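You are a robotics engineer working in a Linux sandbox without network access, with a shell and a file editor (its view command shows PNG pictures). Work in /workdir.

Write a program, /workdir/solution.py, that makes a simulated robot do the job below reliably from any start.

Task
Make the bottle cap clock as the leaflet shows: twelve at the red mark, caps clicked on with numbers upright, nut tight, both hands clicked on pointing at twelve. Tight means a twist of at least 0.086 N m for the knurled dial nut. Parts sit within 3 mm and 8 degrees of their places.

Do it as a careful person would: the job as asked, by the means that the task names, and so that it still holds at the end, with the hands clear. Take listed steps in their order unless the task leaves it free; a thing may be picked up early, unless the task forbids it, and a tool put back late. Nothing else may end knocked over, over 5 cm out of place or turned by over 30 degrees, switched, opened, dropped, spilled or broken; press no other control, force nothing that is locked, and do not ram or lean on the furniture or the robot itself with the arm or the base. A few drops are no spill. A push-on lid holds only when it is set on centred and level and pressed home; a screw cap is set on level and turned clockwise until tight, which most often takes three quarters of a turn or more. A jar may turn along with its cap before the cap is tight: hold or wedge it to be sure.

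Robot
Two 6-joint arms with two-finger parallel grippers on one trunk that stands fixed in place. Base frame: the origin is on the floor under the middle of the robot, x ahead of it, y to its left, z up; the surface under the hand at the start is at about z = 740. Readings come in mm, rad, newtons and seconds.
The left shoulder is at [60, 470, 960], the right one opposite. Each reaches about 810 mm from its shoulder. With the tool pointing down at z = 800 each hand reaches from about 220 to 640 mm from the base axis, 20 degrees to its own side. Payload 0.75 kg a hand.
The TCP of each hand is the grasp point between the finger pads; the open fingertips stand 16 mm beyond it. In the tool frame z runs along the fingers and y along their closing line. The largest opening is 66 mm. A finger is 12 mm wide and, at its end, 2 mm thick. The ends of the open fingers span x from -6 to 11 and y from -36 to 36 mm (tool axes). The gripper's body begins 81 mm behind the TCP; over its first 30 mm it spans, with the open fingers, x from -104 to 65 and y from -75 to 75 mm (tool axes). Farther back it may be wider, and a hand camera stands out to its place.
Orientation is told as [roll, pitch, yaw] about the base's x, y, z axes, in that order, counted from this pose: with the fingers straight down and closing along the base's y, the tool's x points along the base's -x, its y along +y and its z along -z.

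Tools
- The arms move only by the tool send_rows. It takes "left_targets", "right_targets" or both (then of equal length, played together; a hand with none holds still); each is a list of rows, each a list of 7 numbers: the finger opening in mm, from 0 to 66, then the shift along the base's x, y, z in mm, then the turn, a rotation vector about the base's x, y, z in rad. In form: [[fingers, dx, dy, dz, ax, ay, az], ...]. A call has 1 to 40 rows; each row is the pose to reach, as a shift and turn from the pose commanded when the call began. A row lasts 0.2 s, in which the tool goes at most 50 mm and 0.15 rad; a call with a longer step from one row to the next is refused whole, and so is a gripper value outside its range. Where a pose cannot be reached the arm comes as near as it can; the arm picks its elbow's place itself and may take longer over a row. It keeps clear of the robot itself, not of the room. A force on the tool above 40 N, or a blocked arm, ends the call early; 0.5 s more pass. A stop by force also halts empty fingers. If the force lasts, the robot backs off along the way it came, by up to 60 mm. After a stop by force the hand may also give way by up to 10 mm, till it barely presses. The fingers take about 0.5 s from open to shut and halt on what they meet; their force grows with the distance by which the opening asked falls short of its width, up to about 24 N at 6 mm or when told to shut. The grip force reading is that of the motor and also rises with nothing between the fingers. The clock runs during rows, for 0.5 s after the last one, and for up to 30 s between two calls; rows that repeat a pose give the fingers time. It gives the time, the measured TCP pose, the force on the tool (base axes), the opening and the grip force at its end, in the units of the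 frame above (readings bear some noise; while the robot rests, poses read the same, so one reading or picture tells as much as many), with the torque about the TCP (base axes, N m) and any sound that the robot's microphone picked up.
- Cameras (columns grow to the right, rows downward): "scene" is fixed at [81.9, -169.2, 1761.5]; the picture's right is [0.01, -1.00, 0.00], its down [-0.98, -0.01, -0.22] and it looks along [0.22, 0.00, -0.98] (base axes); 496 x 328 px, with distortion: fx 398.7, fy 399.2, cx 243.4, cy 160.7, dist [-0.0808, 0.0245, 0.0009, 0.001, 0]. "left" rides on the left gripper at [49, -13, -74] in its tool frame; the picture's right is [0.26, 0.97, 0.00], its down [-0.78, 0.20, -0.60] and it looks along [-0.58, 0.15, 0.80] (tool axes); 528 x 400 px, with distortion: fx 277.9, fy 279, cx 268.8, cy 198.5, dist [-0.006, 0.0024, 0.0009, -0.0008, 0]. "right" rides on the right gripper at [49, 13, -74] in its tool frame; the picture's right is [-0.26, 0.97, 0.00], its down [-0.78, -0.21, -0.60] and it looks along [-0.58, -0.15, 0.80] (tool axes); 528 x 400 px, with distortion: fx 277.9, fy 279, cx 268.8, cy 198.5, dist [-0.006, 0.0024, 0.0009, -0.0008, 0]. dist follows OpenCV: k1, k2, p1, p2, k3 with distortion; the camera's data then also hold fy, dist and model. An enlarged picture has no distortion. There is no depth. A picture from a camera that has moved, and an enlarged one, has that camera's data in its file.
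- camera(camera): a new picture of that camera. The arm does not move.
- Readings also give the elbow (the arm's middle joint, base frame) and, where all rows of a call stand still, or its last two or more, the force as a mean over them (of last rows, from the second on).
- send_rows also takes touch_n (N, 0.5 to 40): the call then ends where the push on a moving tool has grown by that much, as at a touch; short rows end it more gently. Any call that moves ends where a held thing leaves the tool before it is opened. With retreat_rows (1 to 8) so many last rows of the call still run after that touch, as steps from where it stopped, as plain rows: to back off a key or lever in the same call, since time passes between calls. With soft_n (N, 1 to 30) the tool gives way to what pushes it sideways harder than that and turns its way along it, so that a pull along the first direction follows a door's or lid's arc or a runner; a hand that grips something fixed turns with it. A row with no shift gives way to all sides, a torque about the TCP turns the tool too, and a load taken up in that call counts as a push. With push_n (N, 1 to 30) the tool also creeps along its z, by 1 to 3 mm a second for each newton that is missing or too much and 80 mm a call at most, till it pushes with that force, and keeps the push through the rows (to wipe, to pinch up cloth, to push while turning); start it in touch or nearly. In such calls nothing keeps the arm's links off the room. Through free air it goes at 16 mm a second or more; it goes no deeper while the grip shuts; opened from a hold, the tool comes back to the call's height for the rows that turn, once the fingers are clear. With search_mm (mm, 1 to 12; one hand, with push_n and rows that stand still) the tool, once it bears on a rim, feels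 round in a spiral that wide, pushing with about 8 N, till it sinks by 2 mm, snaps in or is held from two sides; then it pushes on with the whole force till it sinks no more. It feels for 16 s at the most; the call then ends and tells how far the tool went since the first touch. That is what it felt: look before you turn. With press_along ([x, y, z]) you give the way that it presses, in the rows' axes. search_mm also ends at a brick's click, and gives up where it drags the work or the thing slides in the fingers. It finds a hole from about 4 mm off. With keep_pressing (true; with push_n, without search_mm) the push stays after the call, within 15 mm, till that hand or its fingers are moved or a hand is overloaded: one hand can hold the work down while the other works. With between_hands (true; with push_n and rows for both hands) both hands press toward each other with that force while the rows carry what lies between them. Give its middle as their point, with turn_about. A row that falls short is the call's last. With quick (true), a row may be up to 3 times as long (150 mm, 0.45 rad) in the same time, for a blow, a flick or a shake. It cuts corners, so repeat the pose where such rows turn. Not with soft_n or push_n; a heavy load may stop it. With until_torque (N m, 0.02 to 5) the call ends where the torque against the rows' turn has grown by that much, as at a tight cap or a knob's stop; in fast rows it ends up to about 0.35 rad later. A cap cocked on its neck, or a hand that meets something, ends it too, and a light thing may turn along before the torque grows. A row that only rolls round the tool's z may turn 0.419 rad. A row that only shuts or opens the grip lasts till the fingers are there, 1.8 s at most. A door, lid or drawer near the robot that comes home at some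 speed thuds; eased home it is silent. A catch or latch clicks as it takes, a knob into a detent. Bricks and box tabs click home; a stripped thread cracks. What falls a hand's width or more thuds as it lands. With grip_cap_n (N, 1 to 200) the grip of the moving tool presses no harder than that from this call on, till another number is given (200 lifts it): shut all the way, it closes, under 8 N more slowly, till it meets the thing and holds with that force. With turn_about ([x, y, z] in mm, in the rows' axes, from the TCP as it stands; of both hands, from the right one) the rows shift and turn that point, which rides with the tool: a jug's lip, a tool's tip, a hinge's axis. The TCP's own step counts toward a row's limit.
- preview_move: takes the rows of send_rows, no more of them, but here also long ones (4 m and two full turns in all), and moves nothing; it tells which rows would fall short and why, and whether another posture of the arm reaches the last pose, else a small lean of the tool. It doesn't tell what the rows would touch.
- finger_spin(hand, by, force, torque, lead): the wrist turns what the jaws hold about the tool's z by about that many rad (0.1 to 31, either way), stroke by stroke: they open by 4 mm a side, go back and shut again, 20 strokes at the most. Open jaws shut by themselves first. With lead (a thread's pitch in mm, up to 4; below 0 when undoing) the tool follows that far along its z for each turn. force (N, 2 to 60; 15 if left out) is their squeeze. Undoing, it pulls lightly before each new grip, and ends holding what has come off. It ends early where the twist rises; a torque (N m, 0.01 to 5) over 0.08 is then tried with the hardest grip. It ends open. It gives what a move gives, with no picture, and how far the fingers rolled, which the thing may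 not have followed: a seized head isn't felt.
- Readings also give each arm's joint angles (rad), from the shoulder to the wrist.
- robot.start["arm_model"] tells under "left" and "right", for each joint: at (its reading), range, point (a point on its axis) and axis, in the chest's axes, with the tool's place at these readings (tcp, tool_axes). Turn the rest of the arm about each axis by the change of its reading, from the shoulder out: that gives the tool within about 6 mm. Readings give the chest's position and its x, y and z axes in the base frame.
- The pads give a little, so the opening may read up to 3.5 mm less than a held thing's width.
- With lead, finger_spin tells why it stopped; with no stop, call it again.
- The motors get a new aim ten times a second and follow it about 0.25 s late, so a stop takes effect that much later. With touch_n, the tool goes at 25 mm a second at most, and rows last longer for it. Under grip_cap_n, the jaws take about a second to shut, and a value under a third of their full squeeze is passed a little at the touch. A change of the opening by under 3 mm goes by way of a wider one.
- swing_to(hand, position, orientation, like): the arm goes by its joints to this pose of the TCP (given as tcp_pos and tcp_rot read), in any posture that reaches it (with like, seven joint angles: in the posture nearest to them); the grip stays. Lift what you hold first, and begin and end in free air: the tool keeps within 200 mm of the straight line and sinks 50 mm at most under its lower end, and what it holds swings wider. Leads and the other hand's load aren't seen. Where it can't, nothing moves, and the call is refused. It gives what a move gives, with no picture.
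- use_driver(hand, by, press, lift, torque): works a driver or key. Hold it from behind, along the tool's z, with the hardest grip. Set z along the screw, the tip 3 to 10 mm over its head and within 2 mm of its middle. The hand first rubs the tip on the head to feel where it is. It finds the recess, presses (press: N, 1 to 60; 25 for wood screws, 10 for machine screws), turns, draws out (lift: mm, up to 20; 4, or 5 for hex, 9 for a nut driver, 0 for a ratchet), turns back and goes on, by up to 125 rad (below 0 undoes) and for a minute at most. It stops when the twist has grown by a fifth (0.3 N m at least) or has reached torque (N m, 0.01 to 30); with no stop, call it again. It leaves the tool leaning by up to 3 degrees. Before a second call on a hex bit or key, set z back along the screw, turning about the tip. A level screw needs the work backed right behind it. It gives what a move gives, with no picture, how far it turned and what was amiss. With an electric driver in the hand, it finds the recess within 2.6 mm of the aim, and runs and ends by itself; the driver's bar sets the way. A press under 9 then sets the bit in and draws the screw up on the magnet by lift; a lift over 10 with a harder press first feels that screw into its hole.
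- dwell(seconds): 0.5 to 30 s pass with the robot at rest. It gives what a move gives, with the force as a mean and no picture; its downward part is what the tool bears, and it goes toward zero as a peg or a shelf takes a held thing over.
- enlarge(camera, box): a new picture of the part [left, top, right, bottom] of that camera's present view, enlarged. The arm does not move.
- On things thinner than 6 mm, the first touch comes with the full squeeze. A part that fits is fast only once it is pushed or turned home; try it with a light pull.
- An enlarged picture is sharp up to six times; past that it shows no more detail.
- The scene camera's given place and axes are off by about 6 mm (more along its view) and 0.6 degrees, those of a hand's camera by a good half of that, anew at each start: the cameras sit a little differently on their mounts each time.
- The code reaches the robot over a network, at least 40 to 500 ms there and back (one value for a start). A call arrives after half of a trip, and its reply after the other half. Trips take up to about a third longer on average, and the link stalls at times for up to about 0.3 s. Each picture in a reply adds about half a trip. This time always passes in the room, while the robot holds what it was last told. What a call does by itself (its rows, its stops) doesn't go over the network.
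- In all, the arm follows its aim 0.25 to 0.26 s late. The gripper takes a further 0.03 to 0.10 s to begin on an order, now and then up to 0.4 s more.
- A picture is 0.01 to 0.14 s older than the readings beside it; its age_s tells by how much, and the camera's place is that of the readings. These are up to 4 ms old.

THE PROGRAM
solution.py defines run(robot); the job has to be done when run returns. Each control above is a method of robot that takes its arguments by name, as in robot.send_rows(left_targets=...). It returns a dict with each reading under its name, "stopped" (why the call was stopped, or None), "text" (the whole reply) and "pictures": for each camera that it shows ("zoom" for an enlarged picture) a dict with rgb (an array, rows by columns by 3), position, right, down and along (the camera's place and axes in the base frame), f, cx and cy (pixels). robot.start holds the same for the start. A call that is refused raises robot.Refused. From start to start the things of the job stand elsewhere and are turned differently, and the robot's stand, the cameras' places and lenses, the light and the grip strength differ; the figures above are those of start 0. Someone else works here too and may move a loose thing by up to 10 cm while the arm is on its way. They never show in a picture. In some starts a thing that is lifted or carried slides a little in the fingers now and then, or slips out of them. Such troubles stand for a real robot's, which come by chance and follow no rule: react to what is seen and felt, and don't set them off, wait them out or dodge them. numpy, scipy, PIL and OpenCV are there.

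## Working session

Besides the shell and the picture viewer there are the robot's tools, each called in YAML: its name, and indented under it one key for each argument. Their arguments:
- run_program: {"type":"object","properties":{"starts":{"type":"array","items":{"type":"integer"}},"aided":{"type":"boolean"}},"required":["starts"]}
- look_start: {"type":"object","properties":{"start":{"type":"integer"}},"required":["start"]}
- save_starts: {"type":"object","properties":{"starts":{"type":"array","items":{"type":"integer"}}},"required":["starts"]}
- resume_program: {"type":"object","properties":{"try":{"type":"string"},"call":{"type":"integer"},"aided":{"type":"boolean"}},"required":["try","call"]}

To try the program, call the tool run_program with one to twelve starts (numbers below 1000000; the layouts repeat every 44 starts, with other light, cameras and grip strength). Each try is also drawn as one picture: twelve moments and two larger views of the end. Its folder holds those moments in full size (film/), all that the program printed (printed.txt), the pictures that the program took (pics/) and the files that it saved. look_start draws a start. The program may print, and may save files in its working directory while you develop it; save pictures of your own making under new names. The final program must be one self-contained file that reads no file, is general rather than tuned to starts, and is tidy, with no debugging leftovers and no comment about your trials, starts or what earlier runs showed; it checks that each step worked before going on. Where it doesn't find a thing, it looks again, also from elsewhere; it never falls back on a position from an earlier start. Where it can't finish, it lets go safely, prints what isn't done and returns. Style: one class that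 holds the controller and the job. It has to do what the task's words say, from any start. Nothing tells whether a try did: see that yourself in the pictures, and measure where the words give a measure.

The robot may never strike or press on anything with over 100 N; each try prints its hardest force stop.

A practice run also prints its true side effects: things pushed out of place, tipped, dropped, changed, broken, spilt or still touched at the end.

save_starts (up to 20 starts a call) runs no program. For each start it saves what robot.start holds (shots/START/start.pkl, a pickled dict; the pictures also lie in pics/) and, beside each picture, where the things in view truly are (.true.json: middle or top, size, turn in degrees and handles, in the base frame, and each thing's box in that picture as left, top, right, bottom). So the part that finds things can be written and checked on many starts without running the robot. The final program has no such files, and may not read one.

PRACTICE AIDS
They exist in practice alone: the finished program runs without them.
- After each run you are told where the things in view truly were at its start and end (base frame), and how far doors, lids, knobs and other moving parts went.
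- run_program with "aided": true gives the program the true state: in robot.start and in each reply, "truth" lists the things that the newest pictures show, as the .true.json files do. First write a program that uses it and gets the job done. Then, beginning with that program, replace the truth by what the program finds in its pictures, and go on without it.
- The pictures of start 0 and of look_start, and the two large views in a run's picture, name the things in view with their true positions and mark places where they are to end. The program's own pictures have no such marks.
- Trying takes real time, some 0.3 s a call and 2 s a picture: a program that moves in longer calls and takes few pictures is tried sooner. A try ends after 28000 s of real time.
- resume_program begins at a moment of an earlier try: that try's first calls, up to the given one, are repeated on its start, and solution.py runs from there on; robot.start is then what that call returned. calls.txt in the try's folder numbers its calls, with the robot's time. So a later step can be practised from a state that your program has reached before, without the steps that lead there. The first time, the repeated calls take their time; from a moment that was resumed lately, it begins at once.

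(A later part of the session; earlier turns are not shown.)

```bash
cd /workdir && head -n 95 runs/013_start16/printed.txt | cut -c1-260 | grep -v -E "press (17|21)"
```

```text
64s #30 calibrated right 2 [0.7 0.4 0.7 0.2 0.2 0.4 0.6 0.8 0.6 0.3 0.1] [308.49  -8.7   -0.91   0.  ]
122s #56 calibrated left 2 [0.3 0.3 0.4 0.7 0.8 0.6 1.2 0.7 0.6 1.2 0.2] [305.06  -9.02   1.03   0.01]
125s #58 survey left [305.06 230.98 766.03] ['cap 1', 'cap 3', 'cap 4', 'cap 6', 'cap 10', 'cap 11', 'nut', 'hour hand', 'minute hand']
148s #61 survey right [ 305.06 -249.02  766.03] ['cap 1', 'cap 3', 'cap 4', 'cap 6', 'nut', 'minute hand']
166s #64 survey left [305.06 130.98 766.03] ['cap 1', 'cap 3', 'nut', 'minute hand']
182s #67 survey right [ 305.06 -149.02  766.03] ['cap 1', 'cap 3', 'nut', 'minute hand']
188s #69 survey right [305.06  -9.02 766.03] ['cap 1', 'cap 3', 'nut', 'minute hand']
200s #72 survey left [305.06 320.98 766.03] ['cap 1', 'cap 3', 'minute hand']
207s #75 survey right [ 305.06 -339.02  766.03] ['cap 1', 'cap 3']
218s #78 survey left [215.06 230.98 766.03] ['cap 1']
229s #81 survey right [ 215.06 -249.02  766.03] ['cap 1']
237s #84 survey left [215.06 130.98 766.03] ['cap 1']
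247s #87 survey right [ 215.06 -149.02  766.03] ['cap 1']
252s #89 survey right [215.06  -9.02 766.03] ['cap 1']
261s #92 survey left [215.06 320.98 766.03] ['cap 1']
268s #95 survey right [ 215.06 -339.02  766.03] ['cap 1']
274s #98 survey left [395.06 230.98 766.03] ['cap 1']
280s #101 survey right [ 395.06 -249.02  766.03] ['cap 1']
289s #104 survey left [395.06 130.98 766.03] ['cap 1']
297s #107 survey right [ 395.06 -149.02  766.03] []
cap 12 [ 62.09 216.08 -11.08] -45; cap 1 [  60.43 -194.78  -15.19] 20; cap 2 [134.73 149.68 -13.31] -37; cap 3 [ 62.98 151.16 -11.93] -25; cap 4 [ -8.97 151.06 -16.04] 55; cap 5 [133.44 216.37 -11.94] -16; cap 6 [ 61.67 151.17 -11.49] -24; cap 7 [ -8.58 215.33
297s #107 plan 1 right 0.0 0.03
302s #109 seen cap 1 22 [0.2  1.81 3.89]
308s #114 seen cap 1 0 [-0.22  0.1   0.43]
312s #117 at grip True [-0.23  0.63 -0.28]
318s #122 held 30.5 [-0.51  0.5   0.77] [1.11 1.48 0.03] [(57, 57), (15, 15), (32, 35)] dial [-1.31 -0.35 -0.02]
333s #135 held 30.5 [-0.52  0.53  0.84] [1.23 1.54 0.06] [(57, 57), (15, 15), (31, 36)] dial [-1.24 -0.7  -0.22]
346s #145 hover True [-0.11 -0.05  5.33]
347s #146  down [-0.49  0.08  2.8 ] [ 0.6 -1.   0.1]
349s #147  down [0.85 0.9  1.73] [-0.9 -0.2 -0.5]
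350s #148  down [0.43 0.85 1.75] [-0.6 -0.1 -0.3]
352s #149  press 5 [0.12 0.67 1.05] [2.37 2.62 2.76]
353s #150  press 9 [0.03 0.28 0.98] [0.93 0.28 4.87]
354s #151  press 13 [0.05 0.18 0.67] [ 0.34 -0.31  8.13]
358s #154  press 25 [ 0.44  0.28 -0.11] [ 1.33  1.01 21.7 ]
359s #155  press 29 [ 0.51  0.37 -0.24] [ 1.65  1.14 25.92]
363s #160 result [ 0.14  0.1  -1.26] [-0.28  0.34 -0.11] [(57, 57), (9, 9), (47, 48)]
363s #160 plan 3 left 0.3 0.25
SETBACK the cap 3 is not where it was
378s #166 plan 6 left 0.0 0.07
SETBACK the cap 6 is not where it was
386s #171 plan 9 left 0.0 0.01
391s #174 seen cap 9 22 [-1.21  2.33  1.36]
395s #178 seen cap 9 0 [-0.06  0.13  0.08]
395s #178 at grip True [-0.03 -0.38 -0.22]
402s #183 held 31.1 [ 0.1  -0.19  0.16] [-0.8   0.74 -0.12] [(93, 93), (15, 15), (35, 37)] dial [-0.11  0.12  1.32]
SETBACK no dial
422s #199 plan 10 right 0.3 0.18
432s #202 seen cap 10 22 [-0.17 -0.52  3.23]
437s #206 seen cap 10 0 [ 0.21 -0.26  0.48]
440s #208 at grip True [0.32 0.42 0.32]
447s #213 held 30.0 [-0.19 -1.24  0.44] [-0.05 -1.04 -0.29] [(104, 107), (17, 21), (25, 41)] dial [ 0.16 -0.79 -0.47]
463s #227 held 30.0 [-0.33 -1.88  0.22] [-0.97 -0.11 -0.19] [(106, 107), (14, 21), (27, 42)] dial [-0.6  -0.84 -0.72]
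469s #231 hover True [0.03 0.27 4.95]
470s #232  down [ 0.07 -0.31  2.1 ] [ 0.  -0.2 -0.6]
472s #233  down [0.42 0.11 1.57] [2.1 0.5 3.7]
473s #234  press 5 [ 0.46 -0.39  1.46] [1.37 3.04 5.22]
474s #235  press 9 [-0.06 -1.38  1.43] [0.96 2.12 7.98]
476s #236  press 13 [-0.02 -1.28  1.14] [-0.65 -0.15  9.26]
  [237] send_rows ['heard: snap']
479s #239  press 25 [ 0.14 -1.14 -0.68] [ 1.47  3.08 20.03]
481s #240  press 29 [ 0.22 -1.32 -1.24] [ 1.61  3.33 21.91]
485s #245 result [-0.36  0.25 -0.1 ] [-1.48 -0.33 -0.47] [(96, 107), (18, 19), (38, 46)]
485s #245 plan washer left 0.0 0.07
495s #249 seen washer 22 [ 0.85  2.8  -3.11]
500s #254 seen washer 0 [-0.36  0.6  -0.67]
504s #257 at grip True [ 0.63 -0.21  0.08]
511s #262 held 13.8 [-0.28  0.38  0.06] [ 0.5  -0.42  0.02] [(21, 25), (22, 24)] dial [-0.72  0.46 -0.32]
SETBACK not seen in hand
530s #277 plan hour hand right 0.0 0.03
537s #280 seen hour hand 22 [-1.37  1.18  1.32]
543s #285 seen hour hand 0 [-0.07  0.09  0.46]
550s #290 at grip True [ 0.38  0.49 -0.  ]
557s #295 held 14.0 [-0.38  0.24  1.39] [ 1.05  1.08 -1.11] [(50, 53), (4, 8), (11, 20)] dial [-0.03 -0.   -0.2 ]
566s #304 held 14.0 [-0.34  0.2   1.23] [ 1.97  0.82 -1.4 ] [(49, 52), (2, 8), (11, 20)] dial [-0.26 -0.36 -0.13]
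570s #307 hover True [-0.24 -0.09 15.12]
572s #308  down [ 0.27 -0.52 10.4 ] [-1.3 -0.8 -0.6]
574s #309  down [-0.02 -1.16  7.09] [-1.1 -3.3  0.2]
575s #310  down [-0.05 -0.57  2.9 ] [-0.6 -1.5 -1.2]
  [311] send_rows ['heard: snap']
577s #311  down [-0.19 -0.37  1.22] [-0.8 -2.1 -0.8]
578s #312  down [ 0.21 -0.04  0.62] [ 0.1 -0.3  3.3]
580s #313  press 5 [ 0.08 -0.1   0.74] [1.05 1.38 4.99]
581s #314  press 9 [ 0.08 -0.07  0.65] [-0.09  0.03  5.56]
582s #315  press 13 [ 0.08 -0.16  0.46] [0.43 0.82 8.71]
586s #318  press 25 [ 0.19 -0.37 -0.14] [ 0.01  0.97 21.5 ]
587s #319  press 29 [-0.31 -0.7  -2.88] [ 0.63  2.4  21.66]
591s #324 result [-0.03  0.09  0.03] [ 0.34 -0.25 -0.19] [(72, 80), (17, 26), (15, 20)]
591s #324 plan minute hand right 0.0 0.01
```

```bash
cd /workdir && head -n 95 runs/013_start10/printed.txt | cut -c1-260 | grep -v -E "press (17|21)"
```

```text
58s #31 calibrated right 2 [0.4 0.1 0.6 0.1 0.5 0.5 0.7 0.4 0.4 0.3] [417.83 -46.64   0.51   0.04]
114s #56 calibrated left 2 [0.2 0.4 0.3 1.  0.1 0.7 0.7 1.1 1.1 0.7 0.4] [430.72 -58.59   1.04   0.01]
117s #58 survey left [430.72 181.41 766.04] ['cap 1', 'cap 3', 'cap 6', 'cap 7', 'cap 8', 'cap 9', 'cap 10', 'cap 11', 'hour hand', 'minute hand']
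142s #61 survey right [ 430.72 -298.59  766.04] ['cap 1', 'cap 7', 'cap 9', 'cap 10', 'cap 11', 'hour hand']
162s #64 survey left [430.72  81.41 766.04] ['cap 1', 'cap 7', 'cap 10', 'cap 11', 'hour hand']
178s #67 survey right [ 430.72 -198.59  766.04] ['cap 7', 'cap 10', 'cap 11', 'hour hand']
187s #69 survey right [430.72 -58.59 766.04] ['cap 7', 'cap 10', 'cap 11', 'hour hand']
200s #72 survey left [430.72 271.41 766.04] ['cap 10', 'cap 11', 'hour hand']
208s #75 survey right [ 430.72 -388.59  766.04] ['cap 10', 'cap 11', 'hour hand']
218s #78 survey left [340.72 181.41 766.04] ['cap 10', 'cap 11', 'hour hand']
228s #81 survey right [ 340.72 -298.59  766.04] ['hour hand']
237s #84 survey left [340.72  81.41 766.04] ['hour hand']
245s #87 survey right [ 340.72 -198.59  766.04] ['hour hand']
249s #89 survey right [340.72 -58.59 766.04] ['hour hand']
257s #92 survey left [340.72 271.41 766.04] ['hour hand']
263s #95 survey right [ 340.72 -388.59  766.04] ['hour hand']
271s #98 survey left [520.72 181.41 766.04] ['hour hand']
279s #101 survey right [ 520.72 -298.59  766.04] ['hour hand']
287s #104 survey left [520.72  81.41 766.04] ['hour hand']
297s #107 survey right [ 520.72 -198.59  766.04] ['hour hand']
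301s #109 survey right [520.72 -58.59 766.04] ['hour hand']
309s #112 survey left [520.72 271.41 766.04] ['hour hand']
318s #115 survey right [ 520.72 -388.59  766.04] ['hour hand']
326s #118 survey left [430.72 181.41 766.04] ['hour hand']
335s #121 survey right [ 430.72 -298.59  766.04] ['hour hand']
345s #124 survey left [430.72  81.41 766.04] ['hour hand']
356s #127 survey right [ 430.72 -198.59  766.04] ['hour hand']
360s #129 survey right [430.72 -58.59 766.04] ['hour hand']
369s #132 survey left [430.72 271.41 766.04] ['hour hand']
378s #135 survey right [ 430.72 -388.59  766.04] ['hour hand']
387s #138 survey left [340.72 181.41 766.04] ['hour hand']
396s #141 survey right [ 340.72 -298.59  766.04] ['hour hand']
406s #144 survey left [340.72  81.41 766.04] ['hour hand']
416s #147 survey right [ 340.72 -198.59  766.04] ['hour hand']
420s #149 survey right [340.72 -58.59 766.04] ['hour hand']
430s #152 survey left [340.72 271.41 766.04] ['hour hand']
438s #155 survey right [ 340.72 -388.59  766.04] ['hour hand']
448s #158 survey left [520.72 181.41 766.04] ['hour hand']
458s #161 survey right [ 520.72 -298.59  766.04] ['hour hand']
467s #164 survey left [520.72  81.41 766.04] ['hour hand']
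477s #167 survey right [ 520.72 -198.59  766.04] ['hour hand']
482s #169 survey right [520.72 -58.59 766.04] ['hour hand']
491s #172 survey left [520.72 271.41 766.04] ['hour hand']
500s #175 survey right [ 520.72 -388.59  766.04] ['hour hand']
cap 12 [ -7.92 237.77 -14.83] -44; cap 1 [  -3.33 -174.05  -15.86] 21; cap 2 [ 64.56 171.87 -16.59] -34; cap 3 [  -2.96 -238.29  -15.71] 9; cap 4 [-78.3  171.   -14.43] 56; cap 5 [ 64.39 238.62 -17.85] -14; cap 6 [  67.4  -171.44  -13.81] 30; cap 7 [-78.22 237
500s #175 plan 1 right 0.15 0.05
506s #177 seen cap 1 22 [-0.97  1.08  4.29]
510s #181 seen cap 1 0 [-0.55 -0.02  0.25]
522s #190 at grip True [-0.32  0.3  -0.49]
529s #195 held 30.2 [0.34 0.31 0.35] [-1.5   0.65  0.05] [(57, 57), (19, 19), (30, 34)] dial [-1.28 -0.27 -0.83]
545s #209 held 30.2 [0.36 0.32 0.33] [-1.57  0.75  0.09] [(57, 57), (18, 19), (32, 34)] dial [-1.42 -0.44 -0.28]
550s #213 hover True [-0.2   0.05  4.33]
552s #214  down [1.99 0.85 4.96] [ 2.1  2.6 -0.8]
553s #215  press 5 [-0.31 -1.74  4.26] [0.69 0.55 0.62]
554s #216  press 9 [-1.47 -2.58  1.92] [0.81 0.48 2.37]
  [217] send_rows ['heard: snap']
556s #217  press 13 [-1.22 -2.31  1.05] [2.95 2.23 7.77]
560s #220  press 25 [-1.11 -2.38  0.94] [-0.99 -1.02 21.27]
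561s #221  press 29 [-1.03 -2.42  0.61] [-2.91 -2.2  25.2 ]
  [222] send_rows ['heard: pop']
565s #226 result [-0.09 -0.27 -0.63] [-0.49  0.46  0.11] [(57, 57), (16, 16), (44, 46)]
565s #226 plan 3 right 0.0 0.01
570s #229 seen cap 3 22 [-1.2   0.38  4.27]
585s #241 seen cap 3 0 [-0.28 -0.12  0.03]
585s #241 at grip True [ 0.14 -0.59  0.31]
591s #246 held 30.5 [ 0.26 -0.86  0.49] [-2.29 -0.74  0.11] [(73, 73), (12, 12), (36, 37)] dial [-0.27  0.19  0.6 ]
604s #258 held 30.5 [ 0.23 -0.87  0.53] [-2.22 -0.75  0.11] [(73, 73), (12, 12), (36, 37)] dial [-0.57  0.02  0.09]
604s #258 hover True [-0.12  0.16  4.96]
607s #259  down [-0.56 -0.46  1.02] [0.6 0.9 1.2]
608s #260  down [-0.12  0.1   0.97] [-0.6 -0.5  4.5]
610s #261  press 5 [-0.29  0.11  0.96] [0.42 0.22 5.52]
611s #262  press 9 [-0.37  0.02  0.96] [-0.21 -0.07  8.39]
  [263] send_rows ['heard: snap']
612s #263  press 13 [-0.74 -0.44  0.12] [-0.29 -0.06 11.2 ]
616s #266  press 25 [-0.7  -0.52  0.02] [ 0.49  0.5  21.51]
617s #267  press 29 [-0.69 -0.63 -0.29] [ 1.13  0.83 25.21]
621s #272 result [ 0.03  0.6  -0.73] [ 0.28 -0.69 -0.8 ] [(73, 73), (4, 4), (47, 48)]
621s #272 plan 6 right 0.0 0.01
626s #275 seen cap 6 22 [-1.85 -0.75  2.67]
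635s #282 seen cap 6 0 [ 0.05  0.15 -0.52]
639s #285 at grip True [ 0.52 -0.01  0.13]
646s #290 held 31.1 [ 0.56 -0.69  0.45] [-1.26 -0.36  0.35] [(93, 93), (12, 12), (40, 41)] dial [ 0.88 -0.59  0.  ]
655s #299 held 31.1 [ 0.56 -0.71  0.46] [-1.22 -0.34  0.35] [(93, 93), (12, 12), (40, 41)] dial [ 0.51 -0.39 -0.18]
657s #300 hover True [ 0.23 -0.15  5.07]
659s #301  down [-0.42  1.2   1.64] [0.2 1.9 1. ]
  [302] send_rows ['heard: snap']
660s #302  down [-0.48  1.    0.46] [0.6 1.9 1.2]
662s #303  press 5 [-0.5   0.96  0.5 ] [0.87 1.35 5.21]
663s #304  press 9 [-0.48  0.88  0.52] [1.62 2.78 9.54]
664s #305  press 13 [-0.45  0.76  0.58] [ 2.37  3.51 11.84]
```

```bash
cd /workdir && ls -la . src dev runs && wc -l src/*.py && cat mk.sh && cat src/10_geom.py
```

```text
.:
total 104
drwxr-xr-x  9 agent agent  4096 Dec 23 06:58 .
drwxr-xr-x 22 root  root   4096 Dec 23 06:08 ..
drwxr-xr-x  2 agent agent  4096 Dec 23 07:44 dev
-rwxr-xr-x  1 agent agent    92 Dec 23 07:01 mk.sh
-rw-r--r--  1 agent agent   764 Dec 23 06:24 mont.py
drwxr-xr-x  2 agent agent  4096 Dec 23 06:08 pics
drwxr-xr-x 18 agent agent  4096 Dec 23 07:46 runs
drwxr-xr-x 50 agent agent  4096 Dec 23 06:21 shots
-rw-r--r--  1 agent agent 59118 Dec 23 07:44 solution.py
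drwxr-xr-x  2 agent agent  4096 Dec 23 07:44 src
drwxr-xr-x  3 agent agent  4096 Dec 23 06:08 start0
drwxr-xr-x  2 agent agent  4096 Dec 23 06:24 v

dev:
total 5172
drwxr-xr-x 2 agent agent    4096 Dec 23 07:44 .
drwxr-xr-x 9 agent agent    4096 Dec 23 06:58 ..
-rw-r--r-- 1 agent agent    1293 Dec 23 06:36 a1.py
-rw-r--r-- 1 agent agent    1231 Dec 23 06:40 a2.py
-rw-r--r-- 1 agent agent    1383 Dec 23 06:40 a3.py
-rw-r--r-- 1 agent agent    1979 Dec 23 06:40 a4.py
-rw-r--r-- 1 agent agent     907 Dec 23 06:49 a5.py
-rw-r--r-- 1 agent agent    1051 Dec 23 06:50 a6.py
-rw-r--r-- 1 agent agent    1246 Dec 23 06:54 a7.py
-rw-r--r-- 1 agent agent    1837 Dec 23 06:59 a8.py
-rw-r--r-- 1 agent agent     415 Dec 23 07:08 b1.py
-rw-r--r-- 1 agent agent     948 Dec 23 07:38 b10.py
-rw-r--r-- 1 agent agent    2919 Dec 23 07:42 b11.py
-rw-r--r-- 1 agent agent    1059 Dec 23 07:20 b2.py
-rw-r--r-- 1 agent agent     547 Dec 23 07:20 b3.py
-rw-r--r-- 1 agent agent    2192 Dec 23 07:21 b4.py
-rw-r--r-- 1 agent agent    1650 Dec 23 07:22 b5.py
-rw-r--r-- 1 agent agent    1379 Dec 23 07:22 b6.py
-rw-r--r-- 1 agent agent    1324 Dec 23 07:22 b7.py
-rw-r--r-- 1 agent agent    1452 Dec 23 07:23 b8.py
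-rw-r--r-- 1 agent agent     806 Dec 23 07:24 b9.py
-rw-r--r-- 1 agent agent    2960 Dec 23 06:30 base.py
-rw-r--r-- 1 agent agent 4560393 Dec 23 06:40 cal.pkl
-rw-r--r-- 1 agent agent    3093 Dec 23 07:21 capfit.pkl
-rw-r--r-- 1 agent agent    2971 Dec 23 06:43 ctl.py
-rw-r--r-- 1 agent agent    1604 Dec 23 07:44 dbg.py
-rw-r--r-- 1 agent agent    2961 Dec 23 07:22 digits.txt
-rw-r--r-- 1 agent agent    1536 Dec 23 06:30 e1.py
-rw-r--r-- 1 agent agent    2581 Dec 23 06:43 e2.py
-rw-r--r-- 1 agent agent    1244 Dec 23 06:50 e3.py
-rw-r--r-- 1 agent agent    4747 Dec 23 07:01 e4.py
-rw-r--r-- 1 agent agent    4284 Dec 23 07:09 e5.py
-rw-r--r-- 1 agent agent    2506 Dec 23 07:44 e6.py
-rw-r--r-- 1 agent agent     814 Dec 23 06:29 geo.py
-rw-r--r-- 1 agent agent  568311 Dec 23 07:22 glyph.pkl
-rw-r--r-- 1 agent agent    1031 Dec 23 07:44 show.py
-rw-r--r-- 1 agent agent    1262 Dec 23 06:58 t1.py
-rw-r--r-- 1 agent agent    1572 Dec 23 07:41 t2.py
-rw-r--r-- 1 agent agent    6701 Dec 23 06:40 vis.py

runs:
total 72
drwxr-xr-x 18 agent agent 4096 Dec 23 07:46 .
drwxr-xr-x  9 agent agent 4096 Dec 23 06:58 ..
drwxr-xr-x  3 agent agent 4096 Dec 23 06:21 004_start4
drwxr-xr-x  4 agent agent 4096 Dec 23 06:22 005_start2
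drwxr-xr-x  4 agent agent 4096 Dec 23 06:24 006_start7
drwxr-xr-x  4 agent agent 4096 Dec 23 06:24 006_start8
drwxr-xr-x  4 agent agent 4096 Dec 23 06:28 007_start7
drwxr-xr-x  4 agent agent 4096 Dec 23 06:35 008_start10
drwxr-xr-x  4 agent agent 4096 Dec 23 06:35 008_start16
drwxr-xr-x  4 agent agent 4096 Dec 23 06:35 008_start7
drwxr-xr-x  4 agent agent 4096 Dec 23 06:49 009_start15
drwxr-xr-x  4 agent agent 4096 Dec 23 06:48 009_start16
drwxr-xr-x  4 agent agent 4096 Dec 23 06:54 010_start15
drwxr-xr-x  4 agent agent 4096 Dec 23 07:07 011_start15
drwxr-xr-x  4 agent agent 4096 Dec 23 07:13 012_start0
drwxr-xr-x  4 agent agent 4096 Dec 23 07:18 012_start11
drwxr-xr-x  4 agent agent 4096 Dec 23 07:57 013_start10
drwxr-xr-x  4 agent agent 4096 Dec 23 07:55 013_start16

src:
total 76
drwxr-xr-x 2 agent agent  4096 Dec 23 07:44 .
drwxr-xr-x 9 agent agent  4096 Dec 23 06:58 ..
-rw-r--r-- 1 agent agent  5263 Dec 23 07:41 10_geom.py
-rw-r--r-- 1 agent agent 14182 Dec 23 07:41 20_vision.py
-rw-r--r-- 1 agent agent  8311 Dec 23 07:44 30_parts.py
-rw-r--r-- 1 agent agent  2876 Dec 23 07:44 40_fingers.py
-rw-r--r-- 1 agent agent 15609 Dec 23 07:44 50_ctl.py
-rw-r--r-- 1 agent agent  8767 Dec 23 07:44 60_job.py
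  152 src/10_geom.py
  291 src/20_vision.py
  136 src/30_parts.py
   57 src/40_fingers.py
  298 src/50_ctl.py
  160 src/60_job.py
 1094 total
#!/bin/bash
cd /workdir; cat src/[0-9]*.py "$@" > solution.py; python3 -c "import solution"
"""Assembles the bottle cap clock with two soft arms, guided by the hand cameras.

Lengths are in mm and angles in rad. A pose is a 4x4 matrix. The x axis of the
dial points at twelve, that of a cap to the top of its number and that of a
clock hand to its point; a part's origin is the middle of its top face.
"""
from types import SimpleNamespace

import cv2
import numpy as np
from scipy import ndimage
from scipy.spatial.transform import Rotation

cv2.setNumThreads(1)

UP = np.array([0.0, 0.0, 1.0])
TOOL_DOWN = np.diag([-1.0, 1.0, -1.0])


# ---------------------------------------------------------------- geometry

def turn(vector):
    return cv2.Rodrigues(np.array(vector, float))[0]


def turn_vector(rotation):
    return Rotation.from_matrix(rotation).as_rotvec()


def about_z(angle):
    c, s = np.cos(angle), np.sin(angle)
    return np.array([[c, -s, 0], [s, c, 0], [0, 0, 1]])


def about_y(angle):
    c, s = np.cos(angle), np.sin(angle)
    return np.array([[c, 0, s], [0, 1, 0], [-s, 0, c]])


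def pose(position=(0, 0, 0), rotation=np.eye(3)):
    matrix = np.eye(4)
    matrix[:3, :3], matrix[:3, 3] = rotation, position
    return matrix


def nudge(six):
    """The pose made of a shift and a rotation vector."""
    return pose(six[:3], turn(six[3:6]))


def invert(matrix):
    return pose(-matrix[:3, :3].T @ matrix[:3, 3], matrix[:3, :3].T)


def apply(matrix, points):
    return np.asarray(points, float) @ matrix[:3, :3].T + matrix[:3, 3]


def raised(matrix, height):
    return pose(UP * height) @ matrix


def yaw_of(matrix):
    return np.arctan2(matrix[1, 0] - matrix[0, 1], matrix[0, 0] + matrix[1, 1])


def lean_of(matrix):
    return np.arccos(np.clip(matrix[2, 2], -1, 1))


def wrap(angle):
    return (angle + np.pi) % (2 * np.pi) - np.pi


def size(vector):
    return float(np.linalg.norm(vector))


def tool_pose(place, heading, lean, point):
    """The tool pose that has its `point` at `place`, the fingers leaning toward `heading`."""
    rotation = about_z(heading) @ about_y(-lean) @ TOOL_DOWN
    return pose(np.asarray(place, float) - rotation @ point, rotation)


def slopes(function, x, step):
    """A function's value and its derivatives by forward differences."""
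    value = function(x)
    steps = np.eye(len(x)) * step
    return value, np.stack([(function(x + s) - value) / s.sum() for s in steps], 1)


# -------------------------------------------------------------- kinematics

TURNING_JOINTS = [0, 1, 3, 4, 5, 6]


def make_arm(name, model, chest):
    """Link lengths and joint senses of one arm, from the robot's own model."""
    at, points, axes, limits = (np.array(model[key])[TURNING_JOINTS]
                                for key in ("at", "point", "axis", "range"))
    upper, fore, hand = points[2] - points[1], points[4] - points[2], model["tcp"] - points[4]
    signs = np.sign([axes[0, 2], 1, 1, axes[3] @ fore, 1, axes[5] @ hand])
    return SimpleNamespace(
        name=name, side=np.sign(points[1, 1]), shoulder=points[1] + chest, signs=signs,
        upper=size(upper), fore=size(fore), hand=size(hand),
        crook=np.arctan2(upper @ np.cross(axes[1], UP), upper[2]) - at[1],
        limits=np.sort(limits * signs[:, None], axis=1))


def forward(arm, q):
    """The tool's pose, and each joint's axis and a point on it."""
    base = about_z(q[0])
    fore = base @ about_y(q[1] + q[2])
    rolled = fore @ about_z(q[3])
    tool = rolled @ about_y(q[4]) @ about_z(q[5])
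    elbow = arm.shoulder + base @ about_y(q[1] + arm.crook)[:, 2] * arm.upper
    wrist = elbow + fore[:, 2] * arm.fore
    axes = np.array([UP, base[:, 1], base[:, 1], fore[:, 2], rolled[:, 1], tool[:, 2]])
    pivots = np.array([arm.shoulder, arm.shoulder, elbow, wrist, wrist, wrist])
    return pose(wrist + tool[:, 2] * arm.hand, tool), axes, pivots


def backward(arm, tool):
    """The joint angles for a tool pose with the elbow up, or None if it is too far."""
    wrist = tool[:3, 3] - tool[:3, 2] * arm.hand - arm.shoulder
    bend = (wrist @ wrist - arm.upper ** 2 - arm.fore ** 2) / (2 * arm.upper * arm.fore)
    if abs(bend) >= 1:
        return None
    bend = np.arccos(bend)
    base = np.arctan2(wrist[1], wrist[0])
    upper = (np.arctan2(size(wrist[:2]), wrist[2])
             - np.arctan2(arm.fore * np.sin(bend), arm.upper + arm.fore * np.cos(bend)))
    w = (about_z(base) @ about_y(upper + bend)).T @ tool[:3, :3]
    return np.array([base, upper - arm.crook, bend + arm.crook, np.arctan2(w[1, 2], w[0, 2]),
                     np.arccos(np.clip(w[2, 2], -1, 1)), np.arctan2(w[2, 1], -w[2, 0])])


def jacobian(arm, q, point=(0, 0, 0)):
    """How a point of the tool shifts and the tool turns with each joint."""
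    tool, axes, pivots = forward(arm, q)
    return np.vstack([np.cross(axes, apply(tool, point) - pivots).T, axes.T])


def weight_on_joints(arm, q):
    """The share of the arm's own weight that each joint bears, on an arbitrary scale."""
    tool, axes, pivots = forward(arm, q)
    ends = np.array([pivots[1], pivots[2], pivots[4], tool[:3, 3]])
    levers = (ends[1:, None] + ends[:-1, None]) / 2 - pivots
    moments = axes[:, 0] * levers[..., 1] - axes[:, 1] * levers[..., 0]
    return (moments * (np.arange(6) < np.array([[2], [4], [6]]))).sum(0) / 500
```

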